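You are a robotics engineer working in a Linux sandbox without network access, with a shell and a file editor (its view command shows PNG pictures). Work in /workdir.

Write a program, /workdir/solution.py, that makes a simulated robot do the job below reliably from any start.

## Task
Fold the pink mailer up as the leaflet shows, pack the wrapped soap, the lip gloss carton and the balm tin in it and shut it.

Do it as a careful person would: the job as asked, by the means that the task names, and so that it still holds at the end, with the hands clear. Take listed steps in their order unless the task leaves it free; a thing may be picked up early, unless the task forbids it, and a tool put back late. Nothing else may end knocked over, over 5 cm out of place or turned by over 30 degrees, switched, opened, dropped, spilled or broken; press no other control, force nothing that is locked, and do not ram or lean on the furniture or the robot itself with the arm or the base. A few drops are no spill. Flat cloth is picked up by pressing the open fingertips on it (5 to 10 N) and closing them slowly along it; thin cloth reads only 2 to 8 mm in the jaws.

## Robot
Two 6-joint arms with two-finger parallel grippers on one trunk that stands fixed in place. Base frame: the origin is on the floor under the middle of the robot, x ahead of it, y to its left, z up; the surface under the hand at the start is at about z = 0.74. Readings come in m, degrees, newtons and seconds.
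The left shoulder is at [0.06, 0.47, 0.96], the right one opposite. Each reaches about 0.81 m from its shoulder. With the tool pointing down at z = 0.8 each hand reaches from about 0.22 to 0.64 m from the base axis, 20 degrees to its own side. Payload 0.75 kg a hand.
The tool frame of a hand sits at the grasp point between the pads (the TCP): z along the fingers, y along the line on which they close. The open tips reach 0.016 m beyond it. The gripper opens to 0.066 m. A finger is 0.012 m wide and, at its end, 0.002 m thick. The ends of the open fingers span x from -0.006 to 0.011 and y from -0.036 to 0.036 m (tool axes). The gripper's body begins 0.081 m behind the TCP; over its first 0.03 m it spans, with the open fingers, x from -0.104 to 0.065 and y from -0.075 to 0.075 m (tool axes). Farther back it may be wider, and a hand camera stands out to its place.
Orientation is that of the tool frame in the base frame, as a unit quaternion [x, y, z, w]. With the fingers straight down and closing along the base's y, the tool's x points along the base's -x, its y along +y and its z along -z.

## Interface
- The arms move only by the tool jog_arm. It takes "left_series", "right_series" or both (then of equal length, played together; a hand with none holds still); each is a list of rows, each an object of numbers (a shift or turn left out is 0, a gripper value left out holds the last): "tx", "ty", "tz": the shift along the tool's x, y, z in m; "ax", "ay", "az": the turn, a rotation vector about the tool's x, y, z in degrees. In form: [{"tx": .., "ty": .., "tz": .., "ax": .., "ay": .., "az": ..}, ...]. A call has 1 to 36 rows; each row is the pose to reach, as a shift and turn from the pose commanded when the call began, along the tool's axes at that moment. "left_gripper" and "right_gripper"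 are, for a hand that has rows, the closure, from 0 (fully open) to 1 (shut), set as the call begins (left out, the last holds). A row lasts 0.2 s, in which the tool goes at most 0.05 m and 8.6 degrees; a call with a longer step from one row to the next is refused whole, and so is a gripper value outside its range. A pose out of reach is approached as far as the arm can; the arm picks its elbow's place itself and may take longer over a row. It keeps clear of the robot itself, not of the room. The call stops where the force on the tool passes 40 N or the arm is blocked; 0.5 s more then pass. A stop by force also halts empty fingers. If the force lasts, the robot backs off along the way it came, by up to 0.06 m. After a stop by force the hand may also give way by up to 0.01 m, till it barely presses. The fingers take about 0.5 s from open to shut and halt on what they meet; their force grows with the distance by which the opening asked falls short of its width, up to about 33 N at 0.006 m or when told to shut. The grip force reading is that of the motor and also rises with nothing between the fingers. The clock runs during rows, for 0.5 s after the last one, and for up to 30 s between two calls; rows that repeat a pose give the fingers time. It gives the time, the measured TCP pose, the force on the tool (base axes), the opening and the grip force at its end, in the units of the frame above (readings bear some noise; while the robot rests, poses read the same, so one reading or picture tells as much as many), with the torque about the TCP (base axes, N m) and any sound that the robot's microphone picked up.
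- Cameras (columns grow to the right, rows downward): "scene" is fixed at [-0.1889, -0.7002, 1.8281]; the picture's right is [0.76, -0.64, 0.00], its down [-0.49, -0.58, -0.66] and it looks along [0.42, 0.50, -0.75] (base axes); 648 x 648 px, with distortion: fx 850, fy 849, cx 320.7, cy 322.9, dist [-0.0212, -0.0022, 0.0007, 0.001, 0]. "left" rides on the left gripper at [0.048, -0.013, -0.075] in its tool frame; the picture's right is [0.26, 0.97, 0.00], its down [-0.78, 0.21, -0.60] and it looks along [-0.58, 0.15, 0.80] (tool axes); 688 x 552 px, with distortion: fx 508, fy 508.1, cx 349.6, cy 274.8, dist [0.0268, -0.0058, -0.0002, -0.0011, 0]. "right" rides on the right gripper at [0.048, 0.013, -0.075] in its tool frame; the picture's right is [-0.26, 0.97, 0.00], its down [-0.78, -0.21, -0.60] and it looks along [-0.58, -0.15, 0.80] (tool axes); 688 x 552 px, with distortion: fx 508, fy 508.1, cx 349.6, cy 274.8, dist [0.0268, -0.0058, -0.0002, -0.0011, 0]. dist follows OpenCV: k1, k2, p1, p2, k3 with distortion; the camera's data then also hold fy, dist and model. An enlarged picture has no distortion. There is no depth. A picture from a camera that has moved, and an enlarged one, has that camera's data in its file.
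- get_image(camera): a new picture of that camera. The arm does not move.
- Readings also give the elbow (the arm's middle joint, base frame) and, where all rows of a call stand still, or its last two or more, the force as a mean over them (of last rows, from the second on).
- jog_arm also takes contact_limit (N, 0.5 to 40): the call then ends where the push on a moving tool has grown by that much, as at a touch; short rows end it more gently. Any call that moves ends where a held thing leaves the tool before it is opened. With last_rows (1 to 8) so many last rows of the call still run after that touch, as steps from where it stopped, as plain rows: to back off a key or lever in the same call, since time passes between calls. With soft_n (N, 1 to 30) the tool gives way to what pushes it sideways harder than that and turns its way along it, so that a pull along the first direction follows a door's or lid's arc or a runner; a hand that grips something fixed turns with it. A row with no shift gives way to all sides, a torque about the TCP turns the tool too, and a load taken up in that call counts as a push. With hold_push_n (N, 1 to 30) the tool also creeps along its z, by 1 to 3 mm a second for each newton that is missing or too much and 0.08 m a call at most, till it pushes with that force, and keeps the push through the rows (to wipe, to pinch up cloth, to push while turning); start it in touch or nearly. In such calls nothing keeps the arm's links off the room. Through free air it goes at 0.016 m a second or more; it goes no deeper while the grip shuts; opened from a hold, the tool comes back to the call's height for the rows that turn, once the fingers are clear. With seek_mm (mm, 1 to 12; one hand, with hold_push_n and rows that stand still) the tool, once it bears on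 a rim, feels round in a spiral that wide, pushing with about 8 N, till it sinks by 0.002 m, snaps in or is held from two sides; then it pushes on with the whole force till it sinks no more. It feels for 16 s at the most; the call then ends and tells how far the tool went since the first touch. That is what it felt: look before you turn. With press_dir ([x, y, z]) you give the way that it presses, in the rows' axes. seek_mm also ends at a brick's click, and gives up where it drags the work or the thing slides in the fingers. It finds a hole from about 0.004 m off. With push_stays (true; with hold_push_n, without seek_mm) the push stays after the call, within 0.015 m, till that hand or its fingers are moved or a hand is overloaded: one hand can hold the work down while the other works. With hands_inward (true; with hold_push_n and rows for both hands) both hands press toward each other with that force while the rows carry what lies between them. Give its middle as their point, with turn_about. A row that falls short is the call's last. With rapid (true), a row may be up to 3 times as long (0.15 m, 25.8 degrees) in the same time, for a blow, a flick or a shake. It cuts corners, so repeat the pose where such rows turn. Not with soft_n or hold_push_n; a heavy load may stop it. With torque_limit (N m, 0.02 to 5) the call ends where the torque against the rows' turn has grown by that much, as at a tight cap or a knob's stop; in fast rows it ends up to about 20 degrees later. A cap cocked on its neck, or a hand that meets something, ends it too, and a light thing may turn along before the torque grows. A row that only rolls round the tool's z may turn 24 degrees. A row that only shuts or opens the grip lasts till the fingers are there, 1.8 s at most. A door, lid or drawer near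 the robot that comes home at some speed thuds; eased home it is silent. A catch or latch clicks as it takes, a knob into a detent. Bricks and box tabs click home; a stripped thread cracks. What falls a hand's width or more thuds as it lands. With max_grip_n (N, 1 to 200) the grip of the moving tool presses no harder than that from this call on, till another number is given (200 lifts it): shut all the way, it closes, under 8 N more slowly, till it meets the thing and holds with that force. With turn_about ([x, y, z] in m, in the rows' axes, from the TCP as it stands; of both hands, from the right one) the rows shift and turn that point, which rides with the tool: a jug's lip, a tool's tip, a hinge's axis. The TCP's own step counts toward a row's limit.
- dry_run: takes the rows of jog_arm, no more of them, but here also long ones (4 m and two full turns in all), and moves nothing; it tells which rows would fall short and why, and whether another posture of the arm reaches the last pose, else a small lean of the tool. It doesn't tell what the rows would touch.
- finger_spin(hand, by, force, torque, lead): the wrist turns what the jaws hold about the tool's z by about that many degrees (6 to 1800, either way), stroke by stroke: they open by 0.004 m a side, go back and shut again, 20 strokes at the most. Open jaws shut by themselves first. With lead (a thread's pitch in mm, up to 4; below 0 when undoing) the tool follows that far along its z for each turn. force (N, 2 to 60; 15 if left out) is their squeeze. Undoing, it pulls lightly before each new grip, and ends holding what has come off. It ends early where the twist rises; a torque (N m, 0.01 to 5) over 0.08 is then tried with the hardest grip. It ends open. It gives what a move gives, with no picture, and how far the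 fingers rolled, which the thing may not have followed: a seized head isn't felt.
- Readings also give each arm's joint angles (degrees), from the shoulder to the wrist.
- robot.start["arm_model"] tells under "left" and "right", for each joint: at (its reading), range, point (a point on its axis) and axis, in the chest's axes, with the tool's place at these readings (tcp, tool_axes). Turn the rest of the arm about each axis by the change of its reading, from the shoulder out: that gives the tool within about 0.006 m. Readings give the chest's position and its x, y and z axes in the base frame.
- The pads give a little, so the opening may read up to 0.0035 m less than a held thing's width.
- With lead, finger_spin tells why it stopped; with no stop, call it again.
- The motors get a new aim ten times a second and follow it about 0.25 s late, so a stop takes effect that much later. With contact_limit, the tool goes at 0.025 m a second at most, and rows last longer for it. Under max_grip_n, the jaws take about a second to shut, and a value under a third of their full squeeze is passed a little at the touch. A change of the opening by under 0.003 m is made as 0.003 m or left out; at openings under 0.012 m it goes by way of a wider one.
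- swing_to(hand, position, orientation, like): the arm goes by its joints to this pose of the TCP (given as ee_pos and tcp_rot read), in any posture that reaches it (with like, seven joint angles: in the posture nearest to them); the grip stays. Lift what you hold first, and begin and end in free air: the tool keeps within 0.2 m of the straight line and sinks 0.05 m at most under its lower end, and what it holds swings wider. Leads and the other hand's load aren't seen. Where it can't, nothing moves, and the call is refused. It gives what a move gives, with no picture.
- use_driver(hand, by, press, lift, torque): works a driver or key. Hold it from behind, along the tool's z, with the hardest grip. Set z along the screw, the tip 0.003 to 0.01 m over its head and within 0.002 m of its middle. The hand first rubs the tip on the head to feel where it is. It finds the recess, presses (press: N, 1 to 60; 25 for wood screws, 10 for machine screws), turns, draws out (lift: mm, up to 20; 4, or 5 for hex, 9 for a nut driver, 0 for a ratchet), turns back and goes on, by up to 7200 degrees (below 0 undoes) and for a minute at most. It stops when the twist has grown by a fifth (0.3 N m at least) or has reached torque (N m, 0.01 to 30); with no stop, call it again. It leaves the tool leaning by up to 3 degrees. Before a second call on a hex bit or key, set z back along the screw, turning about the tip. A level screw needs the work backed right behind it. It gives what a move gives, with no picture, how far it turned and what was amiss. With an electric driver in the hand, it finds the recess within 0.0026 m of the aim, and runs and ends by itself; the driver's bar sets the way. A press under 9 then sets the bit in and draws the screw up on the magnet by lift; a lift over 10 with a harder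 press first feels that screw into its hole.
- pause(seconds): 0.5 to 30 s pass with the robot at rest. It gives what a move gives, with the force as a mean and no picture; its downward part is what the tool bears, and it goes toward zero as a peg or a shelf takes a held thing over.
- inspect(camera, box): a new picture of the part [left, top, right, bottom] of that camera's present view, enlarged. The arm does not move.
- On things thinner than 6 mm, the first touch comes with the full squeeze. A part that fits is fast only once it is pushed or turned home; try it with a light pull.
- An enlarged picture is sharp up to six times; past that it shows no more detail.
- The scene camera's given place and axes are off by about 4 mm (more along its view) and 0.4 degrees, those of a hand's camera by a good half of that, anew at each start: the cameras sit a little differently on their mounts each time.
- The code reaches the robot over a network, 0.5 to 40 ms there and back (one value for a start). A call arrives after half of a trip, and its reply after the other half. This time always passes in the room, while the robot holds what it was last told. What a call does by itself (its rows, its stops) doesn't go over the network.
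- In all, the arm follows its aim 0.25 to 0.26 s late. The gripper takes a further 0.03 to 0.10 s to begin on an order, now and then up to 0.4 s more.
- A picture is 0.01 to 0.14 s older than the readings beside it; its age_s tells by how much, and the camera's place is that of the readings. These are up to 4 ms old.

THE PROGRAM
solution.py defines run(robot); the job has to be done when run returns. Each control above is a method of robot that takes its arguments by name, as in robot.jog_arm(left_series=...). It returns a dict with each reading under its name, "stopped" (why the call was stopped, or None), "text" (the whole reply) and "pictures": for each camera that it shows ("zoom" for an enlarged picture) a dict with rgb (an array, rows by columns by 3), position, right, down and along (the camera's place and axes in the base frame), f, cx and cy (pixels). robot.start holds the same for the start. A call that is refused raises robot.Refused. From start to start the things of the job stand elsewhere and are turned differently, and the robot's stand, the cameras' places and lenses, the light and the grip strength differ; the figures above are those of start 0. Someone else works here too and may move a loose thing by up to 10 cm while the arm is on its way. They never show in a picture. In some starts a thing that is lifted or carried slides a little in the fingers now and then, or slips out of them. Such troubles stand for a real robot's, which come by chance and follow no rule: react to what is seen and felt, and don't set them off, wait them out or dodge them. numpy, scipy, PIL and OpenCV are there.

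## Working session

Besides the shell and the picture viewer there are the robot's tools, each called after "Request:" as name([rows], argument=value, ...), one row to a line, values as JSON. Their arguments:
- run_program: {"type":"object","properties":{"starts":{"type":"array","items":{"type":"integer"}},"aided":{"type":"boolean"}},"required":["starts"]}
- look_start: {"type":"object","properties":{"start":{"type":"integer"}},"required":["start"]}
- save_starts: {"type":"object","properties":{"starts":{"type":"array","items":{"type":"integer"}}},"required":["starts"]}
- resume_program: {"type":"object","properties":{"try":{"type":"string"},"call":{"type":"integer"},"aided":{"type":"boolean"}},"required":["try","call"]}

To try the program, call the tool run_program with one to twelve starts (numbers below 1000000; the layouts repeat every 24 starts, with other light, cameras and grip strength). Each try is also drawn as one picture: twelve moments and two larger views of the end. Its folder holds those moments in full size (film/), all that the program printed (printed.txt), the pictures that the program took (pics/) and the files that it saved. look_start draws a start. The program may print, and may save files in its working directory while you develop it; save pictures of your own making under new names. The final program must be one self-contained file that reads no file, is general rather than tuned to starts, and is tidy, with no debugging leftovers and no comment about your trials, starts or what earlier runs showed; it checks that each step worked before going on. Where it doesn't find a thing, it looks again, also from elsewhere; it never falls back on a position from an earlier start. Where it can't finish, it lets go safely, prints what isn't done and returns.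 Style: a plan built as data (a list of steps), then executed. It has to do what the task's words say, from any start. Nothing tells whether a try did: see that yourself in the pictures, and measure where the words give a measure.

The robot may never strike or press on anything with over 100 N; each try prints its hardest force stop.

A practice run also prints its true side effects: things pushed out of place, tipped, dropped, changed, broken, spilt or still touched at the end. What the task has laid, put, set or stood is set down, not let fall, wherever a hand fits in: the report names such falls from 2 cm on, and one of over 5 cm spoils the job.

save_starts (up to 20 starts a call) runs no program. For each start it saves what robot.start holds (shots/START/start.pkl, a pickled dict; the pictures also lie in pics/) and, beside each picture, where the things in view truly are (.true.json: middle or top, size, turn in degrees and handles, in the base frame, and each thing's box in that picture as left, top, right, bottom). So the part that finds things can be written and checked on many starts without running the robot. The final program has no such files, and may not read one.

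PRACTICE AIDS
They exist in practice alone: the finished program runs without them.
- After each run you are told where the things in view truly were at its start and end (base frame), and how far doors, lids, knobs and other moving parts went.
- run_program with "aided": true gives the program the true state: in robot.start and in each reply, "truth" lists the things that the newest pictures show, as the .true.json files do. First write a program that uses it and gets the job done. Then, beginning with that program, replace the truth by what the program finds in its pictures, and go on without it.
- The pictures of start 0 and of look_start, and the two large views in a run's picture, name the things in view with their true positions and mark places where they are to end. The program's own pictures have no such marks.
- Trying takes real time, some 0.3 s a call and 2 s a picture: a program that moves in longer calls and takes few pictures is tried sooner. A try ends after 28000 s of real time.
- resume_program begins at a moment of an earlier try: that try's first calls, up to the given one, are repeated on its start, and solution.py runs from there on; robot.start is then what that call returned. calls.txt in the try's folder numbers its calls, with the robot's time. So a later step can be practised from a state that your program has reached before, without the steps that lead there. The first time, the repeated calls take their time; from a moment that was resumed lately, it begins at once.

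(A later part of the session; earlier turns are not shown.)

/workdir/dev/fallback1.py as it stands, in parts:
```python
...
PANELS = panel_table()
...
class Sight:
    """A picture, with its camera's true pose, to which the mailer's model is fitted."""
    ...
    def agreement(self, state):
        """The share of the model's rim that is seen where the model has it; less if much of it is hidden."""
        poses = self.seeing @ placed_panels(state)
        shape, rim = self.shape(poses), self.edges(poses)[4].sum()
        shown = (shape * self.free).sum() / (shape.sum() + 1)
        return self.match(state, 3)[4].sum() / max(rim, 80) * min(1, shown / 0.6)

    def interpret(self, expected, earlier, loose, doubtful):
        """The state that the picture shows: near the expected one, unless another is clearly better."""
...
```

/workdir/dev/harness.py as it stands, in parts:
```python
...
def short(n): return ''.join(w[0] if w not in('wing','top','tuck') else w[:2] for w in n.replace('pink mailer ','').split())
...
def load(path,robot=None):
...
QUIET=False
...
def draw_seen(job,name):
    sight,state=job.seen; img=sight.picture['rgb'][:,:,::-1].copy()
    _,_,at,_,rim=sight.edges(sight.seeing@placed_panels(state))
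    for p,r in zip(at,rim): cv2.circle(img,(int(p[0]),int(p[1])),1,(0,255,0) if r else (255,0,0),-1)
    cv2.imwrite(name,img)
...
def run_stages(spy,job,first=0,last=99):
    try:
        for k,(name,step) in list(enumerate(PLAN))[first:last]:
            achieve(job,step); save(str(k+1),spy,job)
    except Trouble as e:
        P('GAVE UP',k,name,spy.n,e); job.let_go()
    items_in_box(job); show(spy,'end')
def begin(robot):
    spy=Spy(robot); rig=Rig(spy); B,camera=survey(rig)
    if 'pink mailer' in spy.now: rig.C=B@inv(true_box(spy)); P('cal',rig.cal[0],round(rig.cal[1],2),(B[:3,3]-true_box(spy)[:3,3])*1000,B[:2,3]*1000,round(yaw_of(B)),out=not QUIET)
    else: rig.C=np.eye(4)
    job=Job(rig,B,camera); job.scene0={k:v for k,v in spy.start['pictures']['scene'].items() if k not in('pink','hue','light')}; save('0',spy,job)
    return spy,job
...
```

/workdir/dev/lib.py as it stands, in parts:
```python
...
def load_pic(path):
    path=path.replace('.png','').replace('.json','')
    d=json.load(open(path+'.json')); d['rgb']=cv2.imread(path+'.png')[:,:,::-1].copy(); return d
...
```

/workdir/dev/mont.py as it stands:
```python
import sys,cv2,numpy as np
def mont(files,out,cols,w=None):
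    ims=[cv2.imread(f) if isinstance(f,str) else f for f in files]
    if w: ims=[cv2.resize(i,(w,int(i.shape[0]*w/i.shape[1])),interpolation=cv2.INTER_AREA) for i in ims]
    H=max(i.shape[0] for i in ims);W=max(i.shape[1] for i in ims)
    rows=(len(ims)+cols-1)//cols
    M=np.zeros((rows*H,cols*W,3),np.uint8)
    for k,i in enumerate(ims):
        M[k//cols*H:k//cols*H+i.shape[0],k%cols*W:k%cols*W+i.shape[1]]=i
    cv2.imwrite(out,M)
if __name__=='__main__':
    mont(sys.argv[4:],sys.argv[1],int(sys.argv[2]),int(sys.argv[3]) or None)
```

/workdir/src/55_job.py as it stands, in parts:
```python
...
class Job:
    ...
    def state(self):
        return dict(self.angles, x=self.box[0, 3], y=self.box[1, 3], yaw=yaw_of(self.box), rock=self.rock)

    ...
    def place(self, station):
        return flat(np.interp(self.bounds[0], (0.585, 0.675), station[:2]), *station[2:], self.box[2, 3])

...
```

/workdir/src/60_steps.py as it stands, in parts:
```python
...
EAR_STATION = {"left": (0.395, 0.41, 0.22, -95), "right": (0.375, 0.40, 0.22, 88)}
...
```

View /tmp/m.png

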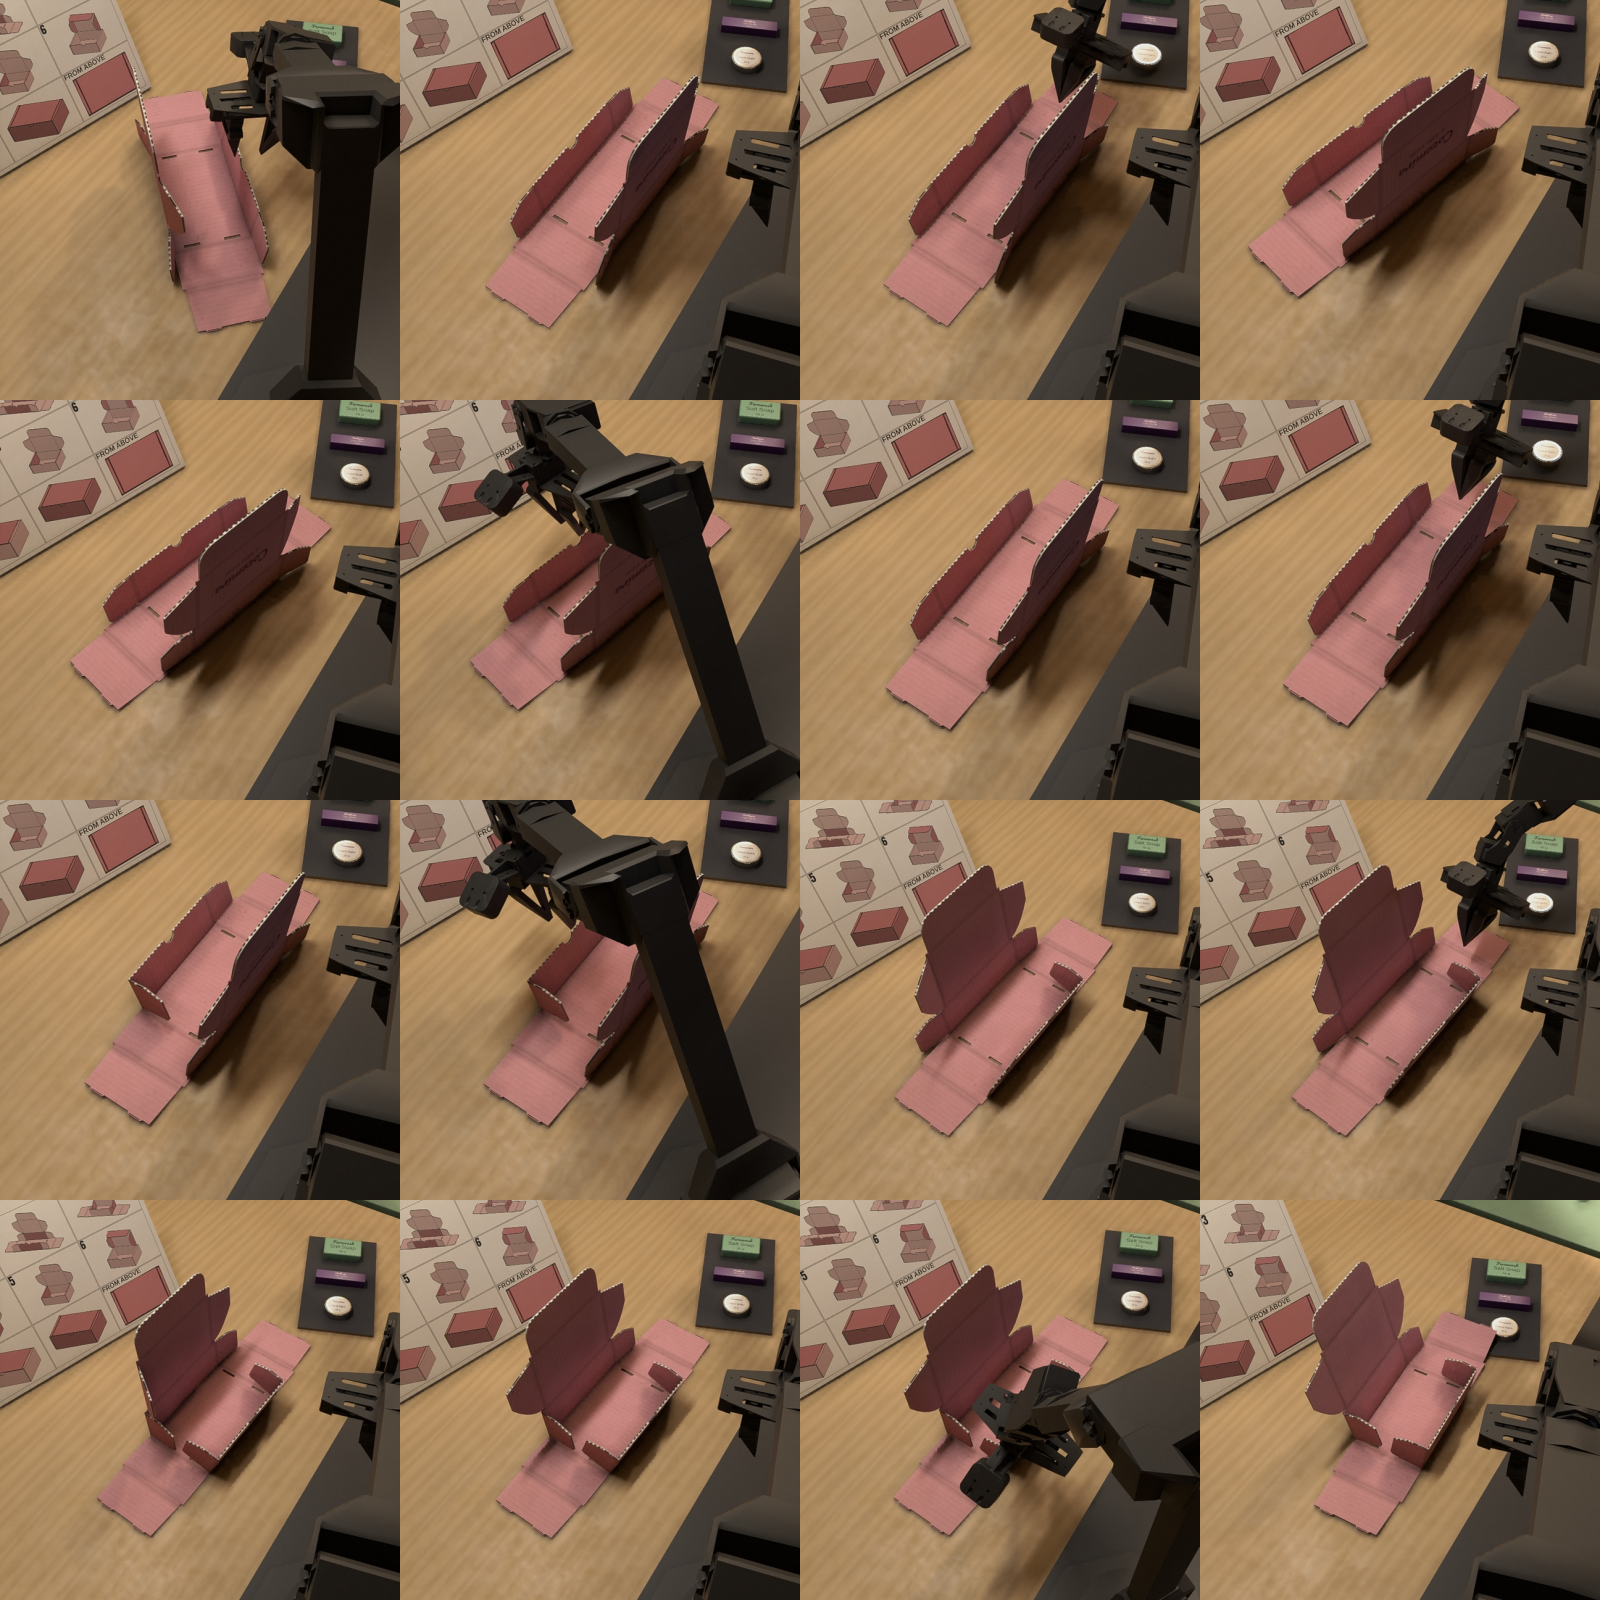

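```bash
cd /workdir; cat dev/mk.sh; cat /tmp/full.py; cat /tmp/e4.py; cat /tmp/e6.py; grep -n "^def \|^class " dev/harness.py; cat dev/track.py | head -40
```

```text
#!/bin/bash
# usage: dev/mk.sh < experiment  -> solution.py
cd /workdir; cat src/[1-8]*.py dev/harness.py - > solution.py; python3 -m py_compile solution.py
def run(robot):
    global QUIET; QUIET=True
    spy,job=begin(robot)
    run_stages(spy,job)
import glob
def run(robot):
    s=open('/tmp/which2').read().split()
    for f in sorted(glob.glob(f'/workdir/runs/{s[0]}/ck_{s[1]}.pkl')):
        f=f[len('/workdir/runs/'):]
        r=load(f).rig.reply
        if abs(r['time_s']-robot.start['time_s'])<8 and np.allclose(r['left_joint angles'],robot.start['left_joint angles'],atol=.25) and np.allclose(r['right_joint angles'],robot.start['right_joint angles'],atol=.25): break
    else: raise SystemExit('no ck')
    spy,job=load(f,robot)
    if len(job.locked)==2 and 'back wall' in job.loose:
        job.angles['lid']+=job.angles['back wall']-90; job.angles.update({'back wall':90,'front wall':89}); job.loose-={'back wall','front wall'}
    global ATTEMPTS; ATTEMPTS=int(s[3])
    run_stages(spy,job,int(s[1]),int(s[2]))
_m=Job.move
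def pmove(job,ways,forces=None,**o):
    n=max(map(len,ways.values()))
    for k in range(n):
        f=None if forces is None else {h:np.broadcast_to(r,(len(ways[h]),3))[min(k,len(ways[h])-1)] for h,r in forces.items()}
        _m(job,{h:[w[min(k,len(w)-1)]] for h,w in ways.items()},f,**o); _n(job,'+'.join(h[0] for h in ways))
Job.move=pmove
_n=Job.note
def pnote(job,tag):
    _n(job,tag)
    if tag==100: raise SystemExit
Job.note=pnote
def run(robot):
    s=open('/tmp/which').read().split()
    spy,job=load(s[0],robot)
    global ATTEMPTS; ATTEMPTS=1
    P(job.angles['back wall'],job.angles['lid'])
    try: run_stages(spy,job,int(s[1]),int(s[2]))
    except SystemExit: pass
4:class Spy:
23:def P(*a,out=True):
26:def short(n): return ''.join(w[0] if w not in('wing','top','tuck') else w[:2] for w in n.replace('pink mailer ','').split())
27:def true_angles(spy): return {short(n):v['now'] for n,v in spy.now.items() if 'now' in v}
28:def show(spy,tag='',out=True):
31:def true_box(spy):
40:def save(name,spy,obj):
49:def load(path,robot=None):
63:def miss(rig,h):
65:def put(R,p,point):
67:def relook(rig,h,B,spans=(50,35,20,10,5,3)):
72:def low_finger(R,d):
74:def lowest(R,finger,opening):
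77:def hp(B,u,v,z,heading,tilt,roll=0,point=None,opening=0):
81:def bearing(rig,h,B,u,v):
83:def where(rig,h,B,point=None):
86:def pinch_lift(spy,rig,B,edge,out,name,press,force,gap=4,pre=-2.2,angles=(30,),h='left',speed=0.03,verbose=True):
108:def fingers(rig,h,B):
110:def best_roll(rig,h,make,rolls=(90,-90)):
116:def pinch2(spy,rig,B,edge,out,name,press=12,force=5,gap=4,pre=-2.0,angles=(10,20,30),h='left',speed=0.03,verbose=True,look=True):
141:def sp(B,u,v,z,heading,tilt,roll,opening=0.066):
145:def spw(rig,h,B):
148:def F(rig,h,B): return B[:3,:3].T@np.array(rig.reply[h+'_ft_force'])
149:def boxnow(spy,rig): return rig.C@true_box(spy)
150:def hold(rig,h,B,u,v,heading,tilt,roll,force,z=3):
153:def unhold(rig,h,up=0.06):
155:def on_panel(B,name,angles,u,v,z=1.5):
157:def wallgrip(B,u,r,theta,roll,lean=0,dz=0):
162:def edgegrip(B,name,angles,along,r,roll,lean=0,dz=0):
167:def natural(rig,h,p,tilt,rolls=(0,),dh=0):
171:def drag(spy,rig,B,goal,spots={'left':(-118,90),'right':(125,0)},N=13):
192:def touching(B,panel,angles,spot,R,finger=0,opening=0.0,off=0):
197:def lerp(x,table):
199:def status(spy,rig,B,tag,h='left'):
204:def _note(job,tag):
213:def zoom_on(job,half=0.3):
218:def draw_seen(job,name):
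223:def logged_look(job):
238:def run_stages(spy,job,first=0,last=99):
245:def begin(robot):
251:def dev_packed(job,view):
257:def dev_held(job,item,grasp,tag):
267:def true_find(job,item):
270:def items_in_box(job,out=True):
277:def peek(job,hand,target,heading,tilt,away=0.2,roll=0,half=70):
281:def snap(job,hand,target,half=70):
285:def stat(job,side,t):
import sys,re,glob
keys=sys.argv[2].split(','); lo,hi=int(sys.argv[3]),int(sys.argv[4]); pat=sys.argv[5] if len(sys.argv)>5 else 'done'
for f in sorted(glob.glob(f'/workdir/runs/{sys.argv[1]}/log.txt')):
    cur={k:0 for k in keys}; ck=0; out=[]
    for l in open(f):
        if l.startswith('CK'): ck=int(l.split()[1]); continue
        if 'LOOK' in l or not l.startswith('#'): continue
        for k in keys:
            m=re.search(rf' {k}=(-?\d+)',l)
            if m: cur[k]=int(m.group(1))
        tag=l.split(' l:m')[0].split(' ',1)[1]
        if lo<=ck<hi and re.search(pat,tag): out.append(tag[:5].strip()+':'+'/'.join(str(cur[k]) for k in keys))
    print(f.split('/')[-2][-8:],*out)
```

```bash
cd /workdir; sed -n '1,62p;199,250p' dev/harness.py; cat > /tmp/part.py <<'E'
def run(robot):
    global QUIET; QUIET=True
    spy,job=begin(robot)
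    run_stages(spy,job,0,3)
E
dev/mk.sh < /tmp/part.py
```

```text
# ------------------------------------------------ development harness
import pickle, json, os, copy
np.set_printoptions(suppress=True, linewidth=200, precision=1)
class Spy:
    def __init__(s, robot, n=0):
        s._r=robot; s.n=n; s.start=robot.start; s.Refused=robot.Refused; s.T={}; s.told={}; s.log=[]; s._take(robot.start)
    def _take(s,r):
        s.now={t['name']:t for t in r.get('truth',[])}; s.T.update(s.now)
    def __getattr__(s,k):
        f=getattr(s._r,k)
        def g(**kw):
            s.n+=1
            try: r=f(**kw)
            except s.Refused as e:
                s.n-=1; P('REFUSED',s.n,k,kw.get('hand'),str(e)[:300],out=not QUIET); raise
            s._take(r)
            if r.get('stopped'): P('STOP',s.n,r['stopped'][:90],out=not QUIET)
            odd=[l[:260] for l in r.get('text','').split('\n') if not l.startswith(('time_s','left_','right_','chest','left joints','right joints','taken','truth','stopped','stops so far'))]
            if odd and k!='inspect': P('NOTE',s.n,odd,out=not QUIET)
            return r
        return g
LOG=open('log.txt','w')
def P(*a,out=True):
    if out: print(*a)
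    print(*a,file=LOG,flush=True)
def short(n): return ''.join(w[0] if w not in('wing','top','tuck') else w[:2] for w in n.replace('pink mailer ','').split())
def true_angles(spy): return {short(n):v['now'] for n,v in spy.now.items() if 'now' in v}
def show(spy,tag='',out=True):
    m=spy.now.get('pink mailer')
    P(f'#{spy.n}',tag,(m['centre'],m['yaw'],m['tilt']) if m else None,' '.join(f"{n}={v:.0f}" for n,v in sorted(true_angles(spy).items()) if abs(v)>0.9),out=out)
def true_box(spy):
    t=spy.now; m=t['pink mailer']
    loc={'right outer wall':(0.094,0),'left outer wall':(-0.094,0),'front wall':(0,-0.0595),'back wall':(0,0.0595)}
    A=[(0,0)];Bp=[m['centre'][:2]]
    for k,v in loc.items():
        if 'pink mailer '+k in t: A.append(v);Bp.append(t['pink mailer '+k]['pivot'][:2])
    A=np.array(A);Bp=np.array(Bp);a=A-A.mean(0);b=Bp-Bp.mean(0)
    yaw=np.degrees(np.arctan2((a[:,0]*b[:,1]-a[:,1]*b[:,0]).sum(),(a*b).sum())) if len(A)>3 else m['yaw']
    return flat(*(Bp.mean(0)-turn(EZ,yaw)[:2,:2]@A.mean(0)),yaw,0.74)
def save(name,spy,obj):
    rig=obj if isinstance(obj,Rig) else obj.rig
    r=rig.robot; rig.robot=None; rep=rig.reply; rig.reply={k:v for k,v in rep.items() if k!='pictures'}
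    def plain(o):
        if isinstance(o,(Rig,Arm)) or type(o).__name__ in('Job','Mailer'): return ('OBJ',type(o).__name__,{k:plain(v) for k,v in o.__dict__.items() if k!='seen'})
        if isinstance(o,dict): return {k:plain(v) for k,v in o.items()}
        return o
    pickle.dump((spy.n,plain(obj)),open(f'ck_{name}.pkl','wb')); rig.robot=r; rig.reply=rep
    P('CK',name,spy.n,out=False)
def load(path,robot=None):
    n,o=pickle.load(open('/workdir/runs/'+path,'rb'))
    def build(o):
        if isinstance(o,tuple) and len(o)==3 and isinstance(o[0],str) and o[0]=='OBJ':
            x=object.__new__(globals()[o[1]]); x.__dict__.update({k:build(v) for k,v in o[2].items()}); return x
        if isinstance(o,dict): return {k:build(v) for k,v in o.items()}
        return o
    o=build(o)
    if robot is None: return o
    rig=(o if isinstance(o,Rig) else o.rig); rig.__dict__.setdefault('adrift',set())
    if not isinstance(o,Rig): o.__dict__.setdefault('last_seen',o.state()); o.__dict__.setdefault('watched',())
    spy=Spy(robot,n); (o if isinstance(o,Rig) else o.rig).robot=spy
    spy.start=dict(spy.start,pictures={'scene':o.scene0})
    return spy,o
def status(spy,rig,B,tag,h='left'):
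    o='right' if h=='left' else 'left'
    show(spy,f"{tag} m{B[:3,:3].T@miss(rig,h)} op{rig.arms[h].opening*1000:.0f} F{F(rig,h,B).round()} o{B[:3,:3].T@miss(rig,o)}")
LONG={short(n):n for n in PANELS}
QUIET=False
def _note(job,tag):
    spy=job.rig.robot
    if spy is None: return
    s=' '.join(f"{h[0]}:m{(job.box[:3,:3].T@miss(job.rig,h)).round()} op{job.rig.arms[h].opening*1000:.0f}" for h in HANDS)
    m=spy.now.get('pink mailer'); e=''
    if m: d=inv(job.box)@job.rig.C@flat(*m['centre'][:2],m['yaw'],TABLE); e=f"box({d[0,3]*1000:.0f},{d[1,3]*1000:.0f},{yaw_of(d):.0f},z{m['centre'][2]*1000-741:.0f},t{m['tilt']})"
    old=getattr(spy,'told',{}); now=true_angles(spy); spy.told={**old,**now}
    P(f'#{spy.n}',tag,s.replace('. ',' ').replace('.]',']'),e,' '.join(f"{n}={v:.0f}" for n,v in sorted(now.items()) if abs(v-old.get(n,0))>1.9),out=not QUIET)
Job.note=_note
def zoom_on(job,half=0.3):
    spy=job.rig.robot; p=spy.start['pictures']['scene'] if 'pictures' in spy.start and 'scene' in spy.start['pictures'] else job.scene0
    q=apply(inv(camera_pose(p))@job.box,(0,0.04,0.05)); c=pixels(p,q); r=half*p['f']/q[2]
    return spy.inspect(camera='scene',box=[int(np.clip(x,0,648)) for x in (c[0]-r,c[1]-r,c[0]+r,c[1]+r)])['pictures']['zoom']
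_look=Job.look
def draw_seen(job,name):
    sight,state=job.seen; img=sight.picture['rgb'][:,:,::-1].copy()
    _,_,at,_,rim=sight.edges(sight.seeing@placed_panels(state))
    for p,r in zip(at,rim): cv2.circle(img,(int(p[0]),int(p[1])),1,(0,255,0) if r else (255,0,0),-1)
    cv2.imwrite(name,img)
def logged_look(job):
    doubtful=job.watched
    spy=job.rig.robot; before=job.state(); import time; t0=time.process_time()
    try: _look(job)
    finally:
        if spy is not None:
            sight,state=job.seen; draw_seen(job,f'seen_{spy.n:04d}.jpg')
            pickle.dump(dict(pic={k:v for k,v in sight.picture.items() if k not in('pink','hue','light')},free=sight.free.astype(np.uint8),camera=inv(sight.seeing),before=before,after=state,doubtful=doubtful,loose=set(job.loose),C=job.rig.C,truth=spy.now),open(f'look_{spy.n:04d}.pkl','wb'))
            m=spy.now.get('pink mailer'); e=''
            if m:
                d=inv(job.box)@boxnow(spy,job.rig); e=f"err({d[0,3]*1000:.0f},{d[1,3]*1000:.0f},{yaw_of(d):.1f}) rock {job.rock:.0f}/{m['tilt']} "
                e+=' '.join(f"{n}={job.angles[LONG[n]]:.0f}/{v:.0f}" for n,v in sorted(true_angles(spy).items()) if abs(job.angles[LONG[n]]-v)>4 or LONG[n] in doubtful)
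            else: e=' '.join(f"{short(n)}={state[n]:.0f}" for n in doubtful)
            P(f'#{spy.n} LOOK {sight.share:.2f}{'' if sight.picture['rgb'].shape[0]!=552 else ' HAND'} {time.process_time()-t0:.0f}s at({state["x"]*1000:.0f},{state["y"]*1000:.0f},{state["yaw"]:.0f})',e,out=not QUIET)
Job.look=logged_look
def run_stages(spy,job,first=0,last=99):
    try:
        for k,(name,step) in list(enumerate(PLAN))[first:last]:
            achieve(job,step); save(str(k+1),spy,job)
    except Trouble as e:
        P('GAVE UP',k,name,spy.n,e); job.let_go()
    items_in_box(job); show(spy,'end')
def begin(robot):
    spy=Spy(robot); rig=Rig(spy); B,camera=survey(rig)
    if 'pink mailer' in spy.now: rig.C=B@inv(true_box(spy)); P('cal',rig.cal[0],round(rig.cal[1],2),(B[:3,3]-true_box(spy)[:3,3])*1000,B[:2,3]*1000,round(yaw_of(B)),out=not QUIET)
    else: rig.C=np.eye(4)
    job=Job(rig,B,camera); job.scene0={k:v for k,v in spy.start['pictures']['scene'].items() if k not in('pink','hue','light')}; save('0',spy,job)
    return spy,job
```

Request:
run_program(starts=[2004], aided=true)

```text
start 2004: the program ran to its end; ended at 373 s after 132 calls; force stops 0; side effects: none; picture: runs/105_start2004/film.png
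truly, at the start (base frame, m): pink mailer middle [0.287, 0.268, 0.741], turned -61.0 degrees; wrapped soap middle [0.372, -0.256, 0.755], turned -158.0 degrees; pink mailer inside top [0.29, 0.27, 0.743], turned -61.0 degrees; lip gloss carton middle [0.34, -0.178, 0.755], turned -158.0 degrees; balm tin middle [0.31, -0.103, 0.754], turned -158.0 degrees; project board middle [0.34, -0.178, 0.743], turned -158.0 degrees; pink mailer right front ear middle [0.266, 0.123, 0.741], turned to -0.0 degrees (shut 90.0, open 0.0); pink mailer right outer wall middle [0.348, 0.159, 0.741], turned to -0.0 degrees (shut 90.0, open 0.0); pink mailer right inner wall middle [0.382, 0.099, 0.741], turned to 0.0 degrees (shut 90.0, open 0.0); pink mailer right wall top middle [0.365, 0.129, 0.741], turned to 0.0 degrees (shut 90.0, open 0.0); pink mailer right back ear middle [0.421, 0.211, 0.741], turned to 0.0 degrees (shut 90.0, open 0.0); pink mailer front wall middle [0.208, 0.223, 0.741], turned to 0.0 degrees (shut 90.0, open 0.0); pink mailer back wall middle [0.366, 0.313, 0.741], turned to -0.0 degrees (shut 90.0, open 0.0); pink mailer right lid wing middle [0.495, 0.265, 0.741], turned to 0.0 degrees (shut 90.0, open 0.0); pink mailer lid middle [0.443, 0.356, 0.741], turned to -0.0 degrees (shut 90.0, open 0.0); pink mailer left outer wall middle [0.225, 0.377, 0.741], turned to -0.0 degrees (shut 90.0, open 0.0)
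truly, at the end (base frame, m): pink mailer middle [0.368, 0.216, 0.741], turned 87.0 degrees; wrapped soap middle [0.372, -0.256, 0.755], turned -158.0 degrees; pink mailer inside top [0.364, 0.216, 0.743], turned 87.0 degrees; lip gloss carton middle [0.34, -0.178, 0.755], turned -158.0 degrees; balm tin middle [0.31, -0.103, 0.754], turned -158.0 degrees; pink mailer tuck flap middle [0.257, 0.221, 0.941], turned to 0.3 degrees (shut 90.0, open 0.0); pink mailer lid middle [0.278, 0.22, 0.858], turned to 0.8 degrees (shut 90.0, open 0.0); pink mailer right lid wing middle [0.283, 0.326, 0.859], turned to 1.2 degrees (shut 90.0, open 0.0); pink mailer left lid wing middle [0.28, 0.116, 0.86], turned to 19.2 degrees (shut 90.0, open 0.0); pink mailer back wall middle [0.3, 0.219, 0.772], turned to 74.8 degrees (shut 90.0, open 0.0); pink mailer right back ear middle [0.33, 0.309, 0.778], turned to 87.0 degrees (shut 90.0, open 0.0); pillow mist middle [0.336, -0.62, 0.786], turned -90.0 degrees; pink mailer left back ear middle [0.292, 0.104, 0.77], turned to -8.0 degrees (shut 90.0, open 0.0); pink mailer right outer wall middle [0.373, 0.341, 0.742], turned to 0.0 degrees (shut 90.0, open 0.0); project board middle [0.34, -0.178, 0.743], turned -158.0 degrees; pink mailer right front ear middle [0.413, 0.306, 0.778], turned to 87.0 degrees (shut 90.0, open 0.0)
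truly, parts that move: pink mailer right front ear turns from 90 (shut) to 0 (open) degrees: -0 at the start, -4.9 to 146.9 on the way, 87 at the end; pink mailer right outer wall turns from 90 (shut) to 0 (open) degrees: -0 at the start, -0 to 1.4 on the way, 0 at the end; pink mailer right inner wall turns from 90 (shut) to 0 (open) degrees: 0 at the start, 0 to 0.6 on the way, 0.6 at the end; pink mailer right wall top turns from 90 (shut) to 0 (open) degrees: 0 at the start, -0.1 to 0.6 on the way, 0.6 at the end; pink mailer right back ear turns from 90 (shut) to 0 (open) degrees: 0 at the start, -20.7 to 146.6 on the way, 87 at the end; pink mailer front wall turns from 90 (shut) to 0 (open) degrees: 0 at the start, 0 to 138.1 on the way, 74.6 at the end; pink mailer back wall turns from 90 (shut) to 0 (open) degrees: -0 at the start, -0 to 145.2 on the way, 74.8 at the end; pink mailer right lid wing turns from 90 (shut) to 0 (open) degrees: 0 at the start, 0 to 1.2 on the way, 1.2 at the end
soap [-471.  -29.   15.] 115 0
carton [-395.    7.   15.] 115 0
tin [-321.   41.   14.] 115 0
#132 end ([0.368, 0.216, 0.741], 87.0, 0) bw=75 lbe=-8 llwi=19 rbe=87 rfe=87 rlwi=1
```

```bash
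cd /workdir; ls runs | tail -3; grep -v NOTE runs/105_start2004/log.txt | cut -c1-220 | tail -40
```

```text
104_start2010
104_start2011
105_start2004
cal 12 0.56 [ 2.3 -0.   0.1] [289.1 268. ] -61
CK 0 36
#45 pinch l:m[-0 -0 -0] op61 r:m[ 0 -2 -0] op66 box(0,0,-1,z1,t0) 
#46 bent l:m[-1  0 -1] op55 r:m[ 0 -2 -0] op66 box(0,0,-1,z1,t0) llwi=40
#51 LOOK 0.97 1s at(291,267,-61) err(0,0,0.1) rock 0/0 
#51 lift_flap done l:m[ 2 -0  1] op65 r:m[ 0 -3  0] op66 box(0,-0,-0,z1,t0) 
#56 gripped l:m[0 0 3] op2 r:m[ 0 -3  1] op66 box(3,-3,-1,z1,t0) llwi=37
#57 there l:m[ 1 -0  3] op2 r:m[-1 -3  1] op66 box(2,-4,-1,z1,t0) 
#62 105 l:m[-3  1 -2] op2 r:m[ 0  1 -0] op0 box(5,-1,-3,z2,t1) bw=104 l=2 llwi=16
#67 laid l:m[-0 -1  1] op2 r:m[-1 -1 -0] op0 box(7,12,-0,z39,t40) bw=43 llwi=39
#71 LOOK 0.97 2s at(389,178,-46) err(-0,22,-0.3) rock 43/44 
#71 rock_blank done l:m[ 1  1 -1] op30 r:m[-1 -2 -0] op0 box(-1,17,-0,z42,t44) 
#82 LOOK 0.90 1s at(387,180,-46) err(0,0,0.2) rock 0/0 fw=81/82
#82 raise_front_wall done l:m[1 0 1] op40 r:m[-1 -3  1] op0 box(-0,0,-0,z1,t0) fw=82 lfe=-1 llwi=19
CK 1 82
#91 140 l:m[ 2 -3  5] op0 r:m[-0  1 -1] op0 box(-1,-1,-0,z0,t0) bw=141 lbe=-9 rbe=-9 rfe=-1
#97 LOOK 0.93 1s at(383,177,-46) err(0,-0,0.4) rock 0/0 lbe=1/-8
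#97 raise_back_wall done l:m[ 0 -1 -0] op0 r:m[0 0 1] op0 box(-0,-0,0,z1,t0) 
CK 2 97
#108 LOOK 0.88 1s at(371,219,88) err(-0,1,0.0) rock 0/0 lbe=-4/-8
#108 turn_mailer done l:m[-1 -1  1] op40 r:m[-2  2  1] op0 box(0,1,0,z0,t0) bw=82
#117 143 l:m[-2  1  1] op0 r:m[ 2 -1 -0] op0 box(1,0,0,z1,t0) bw=75 rbe=145
#123 143 l:m[-1 -1  0] op0 r:m[ 2 -1 -0] op0 box(1,0,0,z1,t0) fw=75 rbe=87 rfe=144
#131 LOOK 0.94 2s at(370,216,87) err(-1,-0,-0.5) rock 0/0 llwi=25/19 rbe=89/87 rfe=90/87
#131 fold_ears done l:m[-0 -0 -0] op0 r:m[-1 -0  1] op0 box(-0,-0,-0,z0,t0) rfe=87
CK 3 131
soap [-471.  -29.   15.] 115 0
carton [-395.    7.   15.] 115 0
tin [-321.   41.   14.] 115 0
#132 end ([0.368, 0.216, 0.741], 87.0, 0) bw=75 lbe=-8 llwi=19 rbe=87 rfe=87 rlwi=1
```

```bash
cd /workdir; cp dev/clean_v2.py solution.py; sed -n 100,135p runs/104_start2004/calls.txt | tr '\n' ';'
```

```text
100 269.2 s inspect;101 274.7 s jog_arm;102 274.7 s inspect;103 276.8 s jog_arm;104 278.4 s jog_arm;105 286.1 s jog_arm;106 287.2 s jog_arm;107 288.7 s jog_arm;108 289.8 s jog_arm;109 298.1 s jog_arm;110 300.7 s jog_arm;111 300.7 s inspect;112 318.6 s jog_arm;113 318.7 s inspect;114 320.0 s jog_arm;115 321.1 s jog_arm;116 322.6 s jog_arm;117 330.6 s jog_arm;118 332.3 s jog_arm;119 333.4 s jog_arm;120 337.2 s jog_arm;121 346.8 s pause;122 348.9 s jog_arm;123 350.0 s jog_arm;124 353.1 s jog_arm;125 354.3 s jog_arm;126 357.2 s jog_arm;127 366.7 s pause;128 368.6 s jog_arm;129 369.8 s jog_arm;130 370.9 s jog_arm;131 379.4 s jog_arm;132 380.7 s jog_arm;133 385.6 s jog_arm;134 385.7 s inspect;135 400.1 s inspect;
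```

Request:
run_program(starts=[2012])

```text
start 2012: the program ran to its end; ended at 1113 s after 472 calls; force stops 0; side effects: none; picture: runs/106_start2012/film.png
truly, at the start (base frame, m): pink mailer middle [0.36, 0.107, 0.741], turned -114.0 degrees; wrapped soap middle [0.487, -0.348, 0.755], turned -174.0 degrees; pink mailer inside top [0.364, 0.106, 0.743], turned -114.0 degrees; lip gloss carton middle [0.478, -0.263, 0.755], turned -174.0 degrees; balm tin middle [0.469, -0.184, 0.754], turned -174.0 degrees; pink mailer right front ear middle [0.231, 0.038, 0.741], turned to -0.0 degrees (shut 90.0, open 0.0); pink mailer right outer wall middle [0.309, -0.007, 0.741], turned to -0.0 degrees (shut 90.0, open 0.0); pink mailer right wall top middle [0.294, -0.038, 0.741], turned to 0.0 degrees (shut 90.0, open 0.0); pink mailer front wall middle [0.278, 0.145, 0.741], turned to 0.0 degrees (shut 90.0, open 0.0); pink mailer right inner wall middle [0.28, -0.07, 0.741], turned to 0.0 degrees (shut 90.0, open 0.0); project board middle [0.478, -0.263, 0.743], turned -174.0 degrees; pink mailer right back ear middle [0.393, -0.036, 0.741], turned to 0.0 degrees (shut 90.0, open 0.0); pink mailer back wall middle [0.443, 0.07, 0.741], turned to -0.0 degrees (shut 90.0, open 0.0); pink mailer left front ear middle [0.327, 0.25, 0.741], turned to -0.0 degrees (shut 90.0, open 0.0); pink mailer left outer wall middle [0.412, 0.221, 0.741], turned to -0.0 degrees (shut 90.0, open 0.0); pink mailer right lid wing middle [0.481, -0.063, 0.741], turned to 0.0 degrees (shut 90.0, open 0.0)
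truly, at the end (base frame, m): pink mailer middle [0.371, 0.111, 0.741], turned -27.0 degrees; pink mailer left wall top middle [0.291, 0.152, 0.805], turned to 79.8 degrees (shut 90.0, open 0.0); pink mailer back wall middle [0.398, 0.163, 0.773], turned to 91.2 degrees (shut 90.0, open 0.0); pink mailer left outer wall middle [0.288, 0.154, 0.773], turned to 89.6 degrees (shut 90.0, open 0.0); pink mailer left lid wing middle [0.299, 0.149, 0.779], turned to 90.8 degrees (shut 90.0, open 0.0); pink mailer left inner wall middle [0.294, 0.15, 0.775], turned to 99.4 degrees (shut 90.0, open 0.0); earplugs middle [0.376, -0.85, 0.752], turned -78.0 degrees; project board middle [0.478, -0.263, 0.743], turned -174.0 degrees; pink mailer lid middle [0.371, 0.111, 0.802], turned to 91.1 degrees (shut 90.0, open 0.0); pink mailer left front ear middle [0.276, 0.123, 0.772], turned to 89.5 degrees (shut 90.0, open 0.0)
truly, parts that move: pink mailer right front ear turns from 90 (shut) to 0 (open) degrees: -0 at the start, -5.8 to 143.9 on the way, 89.5 at the end; pink mailer right outer wall turns from 90 (shut) to 0 (open) degrees: -0 at the start, -0.1 to 90.5 on the way, 89.7 at the end; pink mailer right wall top turns from 90 (shut) to 0 (open) degrees: 0 at the start, 0 to 95.9 on the way, 79.6 at the end; pink mailer front wall turns from 90 (shut) to 0 (open) degrees: 0 at the start, 0 to 138.7 on the way, 89.2 at the end; pink mailer right inner wall turns from 90 (shut) to 0 (open) degrees: 0 at the start, 0 to 104.5 on the way, 99.7 at the end; pink mailer right back ear turns from 90 (shut) to 0 (open) degrees: 0 at the start, -19.9 to 147.6 on the way, 89.5 at the end; pink mailer back wall turns from 90 (shut) to 0 (open) degrees: -0 at the start, -0 to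 144.9 on the way, 91.2 at the end; pink mailer left front ear turns from 90 (shut) to 0 (open) degrees: -0 at the start, -5.8 to 151.5 on the way, 89.5 at the end
The mailer is folded, packed and shut.
```

```bash
cd /workdir; cmp solution.py dev/clean_v2.py && echo same; cat dev/lib.py; python3 - <<'E'
import json
j=json.load(open('/workdir/runs/104_start2004/pics/141_zoom.json')); print(j)
E
sed -n 1,60p src/30_camera.py
```

```text
same
import glob,os,sys
_src=''.join(open(f).read() for f in sorted(glob.glob('/workdir/src/[1-8]*.py')))
exec(compile(_src,'src','exec'))
import pickle,json
np.set_printoptions(suppress=True, linewidth=200, precision=1)
def load_pic(path):
    path=path.replace('.png','').replace('.json','')
    d=json.load(open(path+'.json')); d['rgb']=cv2.imread(path+'.png')[:,:,::-1].copy(); return d
def truth(n):
    out={}
    for f in glob.glob(f'/workdir/shots/{n}/pics/*.true.json'):
        for t in json.load(open(f))['things']: out[t['name']]=t
    return out
_h=open('/workdir/dev/harness.py').read().replace("LOG=open('log.txt','w')","LOG=open(os.devnull,'w')")
exec(compile(_h,'harness','exec'))
exec(compile(open('/workdir/dev/coll.py').read(),'coll','exec'))
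ARMS={h:Arm(h) for h in HANDS}
{'position': [0.0584, 0.6803, 1.5906], 'right': [-0.8529, -0.5221, 0.0], 'down': [-0.4237, 0.6922, -0.5842], 'along': [0.305, -0.4983, -0.8116], 'f': 1114.0, 'cx': 378.0, 'cy': 251.2, 'age_s': 0.102}
# ---------------------------------------------------------------- cameras

def camera_pose(picture):
    R = np.column_stack([picture["right"], picture["down"], picture["along"]])
    return pose(Rotation.from_matrix(R).as_matrix(), picture["position"])


def pixels(picture, points):
    """Where points, given in the camera's axes, lie in the picture."""
    depth = np.maximum(points[..., 2], 1e-3)
    x, y = points[..., 0] / depth, points[..., 1] / depth
    if picture.get("dist") is not None:
        k1, k2, p1, p2, _ = picture["dist"]
        r2 = np.minimum(x * x + y * y, 2)
        gain = 1 + k1 * r2 + k2 * r2 * r2
        x, y = (x * gain + 2 * p1 * x * y + p2 * (r2 + 2 * x * x),
                y * gain + p1 * (r2 + 2 * y * y) + 2 * p2 * x * y)
    return np.stack([picture["cx"] + picture["f"] * x, picture["cy"] + picture.get("fy", picture["f"]) * y], -1)


def sample(image, at):
    at = np.clip(at, -1e4, 1e4).astype(np.float32)
    return cv2.remap(image, at[..., 0], at[..., 1], cv2.INTER_LINEAR, borderMode=cv2.BORDER_REPLICATE)


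def in_view(picture, at, border=3):
    height, width = picture["rgb"].shape[:2]
    return (at[..., 0] > border) & (at[..., 0] < width - 1 - border) & \
        (at[..., 1] > border) & (at[..., 1] < height - 1 - border)


def edge_normals(picture, T, points, along, inside):
    """Picture places of edge points and the normals there that lead away from the inside points."""
    at = pixels(picture, apply(T, points))
    tangent = pixels(picture, apply(T, points + 1e-4 * along)) - at
    normal = tangent[:, ::-1] * (1, -1) / (np.linalg.norm(tangent, axis=1, keepdims=True) + 1e-12)
    return at, normal * np.sign(((at - pixels(picture, apply(T, inside))) * normal).sum(1, keepdims=True))


def finger_outline():
    """Points, directions and inner points of the open fingers' ends as the hand's camera sees them."""
    points, along = [], []
    for side in (-1, 1):
        for share, back in zip(np.linspace(0.15, 0.85, 8), np.linspace(2, 16, 8)):
            points += [(8.05 - 9.67 * share, side * 33, 15.9),
                       (-1.62 - 0.352 * back, side * (33 + 0.095 * back), 15.9 - back),
                       (8.05 + 0.209 * back, side * (35.9 + 0.408 * back), 15.9 - back)]
            along += [(1, 0, 0), (-0.352, side * 0.095, -1), (0.209, side * 0.408, -1)]
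    points = np.array(points) * MM
    return points, np.array(along, float), np.sign(points) * (0, 0.034, 0) + (0.002, 0, 0.006)


def fit_mount(pictures, camera):
    """The camera's pose in the tool frame, from where the open fingers show in its pictures."""
    points, along, inside = finger_outline()
    greys = [cv2.GaussianBlur(p["rgb"].astype(np.float32).mean(2), (0, 0), 0.8) for p in pictures]
    x = np.zeros(6)
    for span in (40, 25, 12, 6, 3):
        at, normal = edge_normals(pictures[0], inv(camera @ twist(x)), points, along, inside)
        steps = np.arange(-span, span + 0.01, 0.25)
```

```bash
cd /workdir; cat > /tmp/off.py <<'E'
import sys; sys.path.insert(0,'/workdir/dev')
from lib import *
import time
job=load('105_start2004/ck_2.pkl')
P0='/workdir/runs/104_start2004/pics/'
def fit(n,state,earlier,doubt,tag):
    s=Sight(load_pic(P0+n),job.camera); t=time.time()
    seen=s.interpret(state,earlier,job.loose,doubt)
    print(n,tag,f'agr {s.agreement(seen):.2f} {time.time()-t:.0f}s',f"({seen['x']*1000:.0f},{seen['y']*1000:.0f},{seen['yaw']:.1f}) rock {seen['rock']:.0f}",' '.join(f'{short(k)}={seen[k]:.0f}' for k in PANELS if k!='floor' and abs(seen[k])>3))
    job.seen=(s,seen); draw_seen(job,f'/tmp/o_{n}.png'); return seen
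s0=job.state()
a=fit('128_zoom',s0,s0,['back wall'],'after back wall')
st=job.place(EAR_STATION['right'])
b=fit('141_zoom',{**a,'x':st[0,3],'y':st[1,3],'yaw':88},a,[],'turned')
ears=['right front ear','right back ear']
c=fit('168_zoom',{**b,ears[0]:85,ears[1]:85,'front wall':74,'back wall':74},b,ears,'ears1')
d=fit('169_zoom',c,c,ears,'again')
e=fit('181_zoom',{**d,'x':st[0,3],'y':st[1,3],'yaw':88},d,[],'turned')
f=fit('200_zoom',{**e,ears[0]:85},e,ears,'ears2')
st=job.place(EAR_STATION['left'])
g=fit('212_zoom',{**f,'x':st[0,3],'y':st[1,3],'yaw':-95},f,[],'turned')
g=fit('212_zoom',{**f,'x':st[0,3],'y':st[1,3],'yaw':-95},f,ears,'turned, doubted')
E
python3 /tmp/off.py; python3 dev/mont.py /tmp/m.png 3 520 /tmp/o_141_zoom.png /tmp/o_168_zoom.png /tmp/o_169_zoom.png /tmp/o_181_zoom.png /tmp/o_200_zoom.png /tmp/o_212_zoom.png
```

```text
128_zoom after back wall agr 0.96 1s (383,175,-45.6) rock 0 fw=81 bw=87 llwi=23
141_zoom turned agr 0.85 9s (373,220,87.6) rock 0 fw=80 bw=84 lbe=-8 llwi=23 rlwi=4
168_zoom ears1 agr 0.79 10s (402,214,76.6) rock 0 fw=80 bw=74 llwi=23 rbe=78
169_zoom again agr 0.84 10s (402,214,76.5) rock -0 fw=80 bw=87 lbe=-6 llwi=21 rbe=84
181_zoom turned agr 0.85 10s (372,222,87.8) rock -0 fw=79 bw=84 lbe=-9 llwi=21 rbe=85
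200_zoom ears2 agr 0.83 10s (371,219,87.8) rock -0 fw=74 bw=83 lbe=-9 llwi=21 rfe=90 rbe=91
212_zoom turned agr 0.91 0s (391,218,-94.9) rock -0 fw=74 bw=81 lbe=-12 llwi=20 rfe=88 rbe=94
212_zoom turned, doubted agr 0.87 1s (391,218,-94.9) rock -0 fw=75 bw=82 lbe=-11 llwi=20 rfe=88 rbe=5
```

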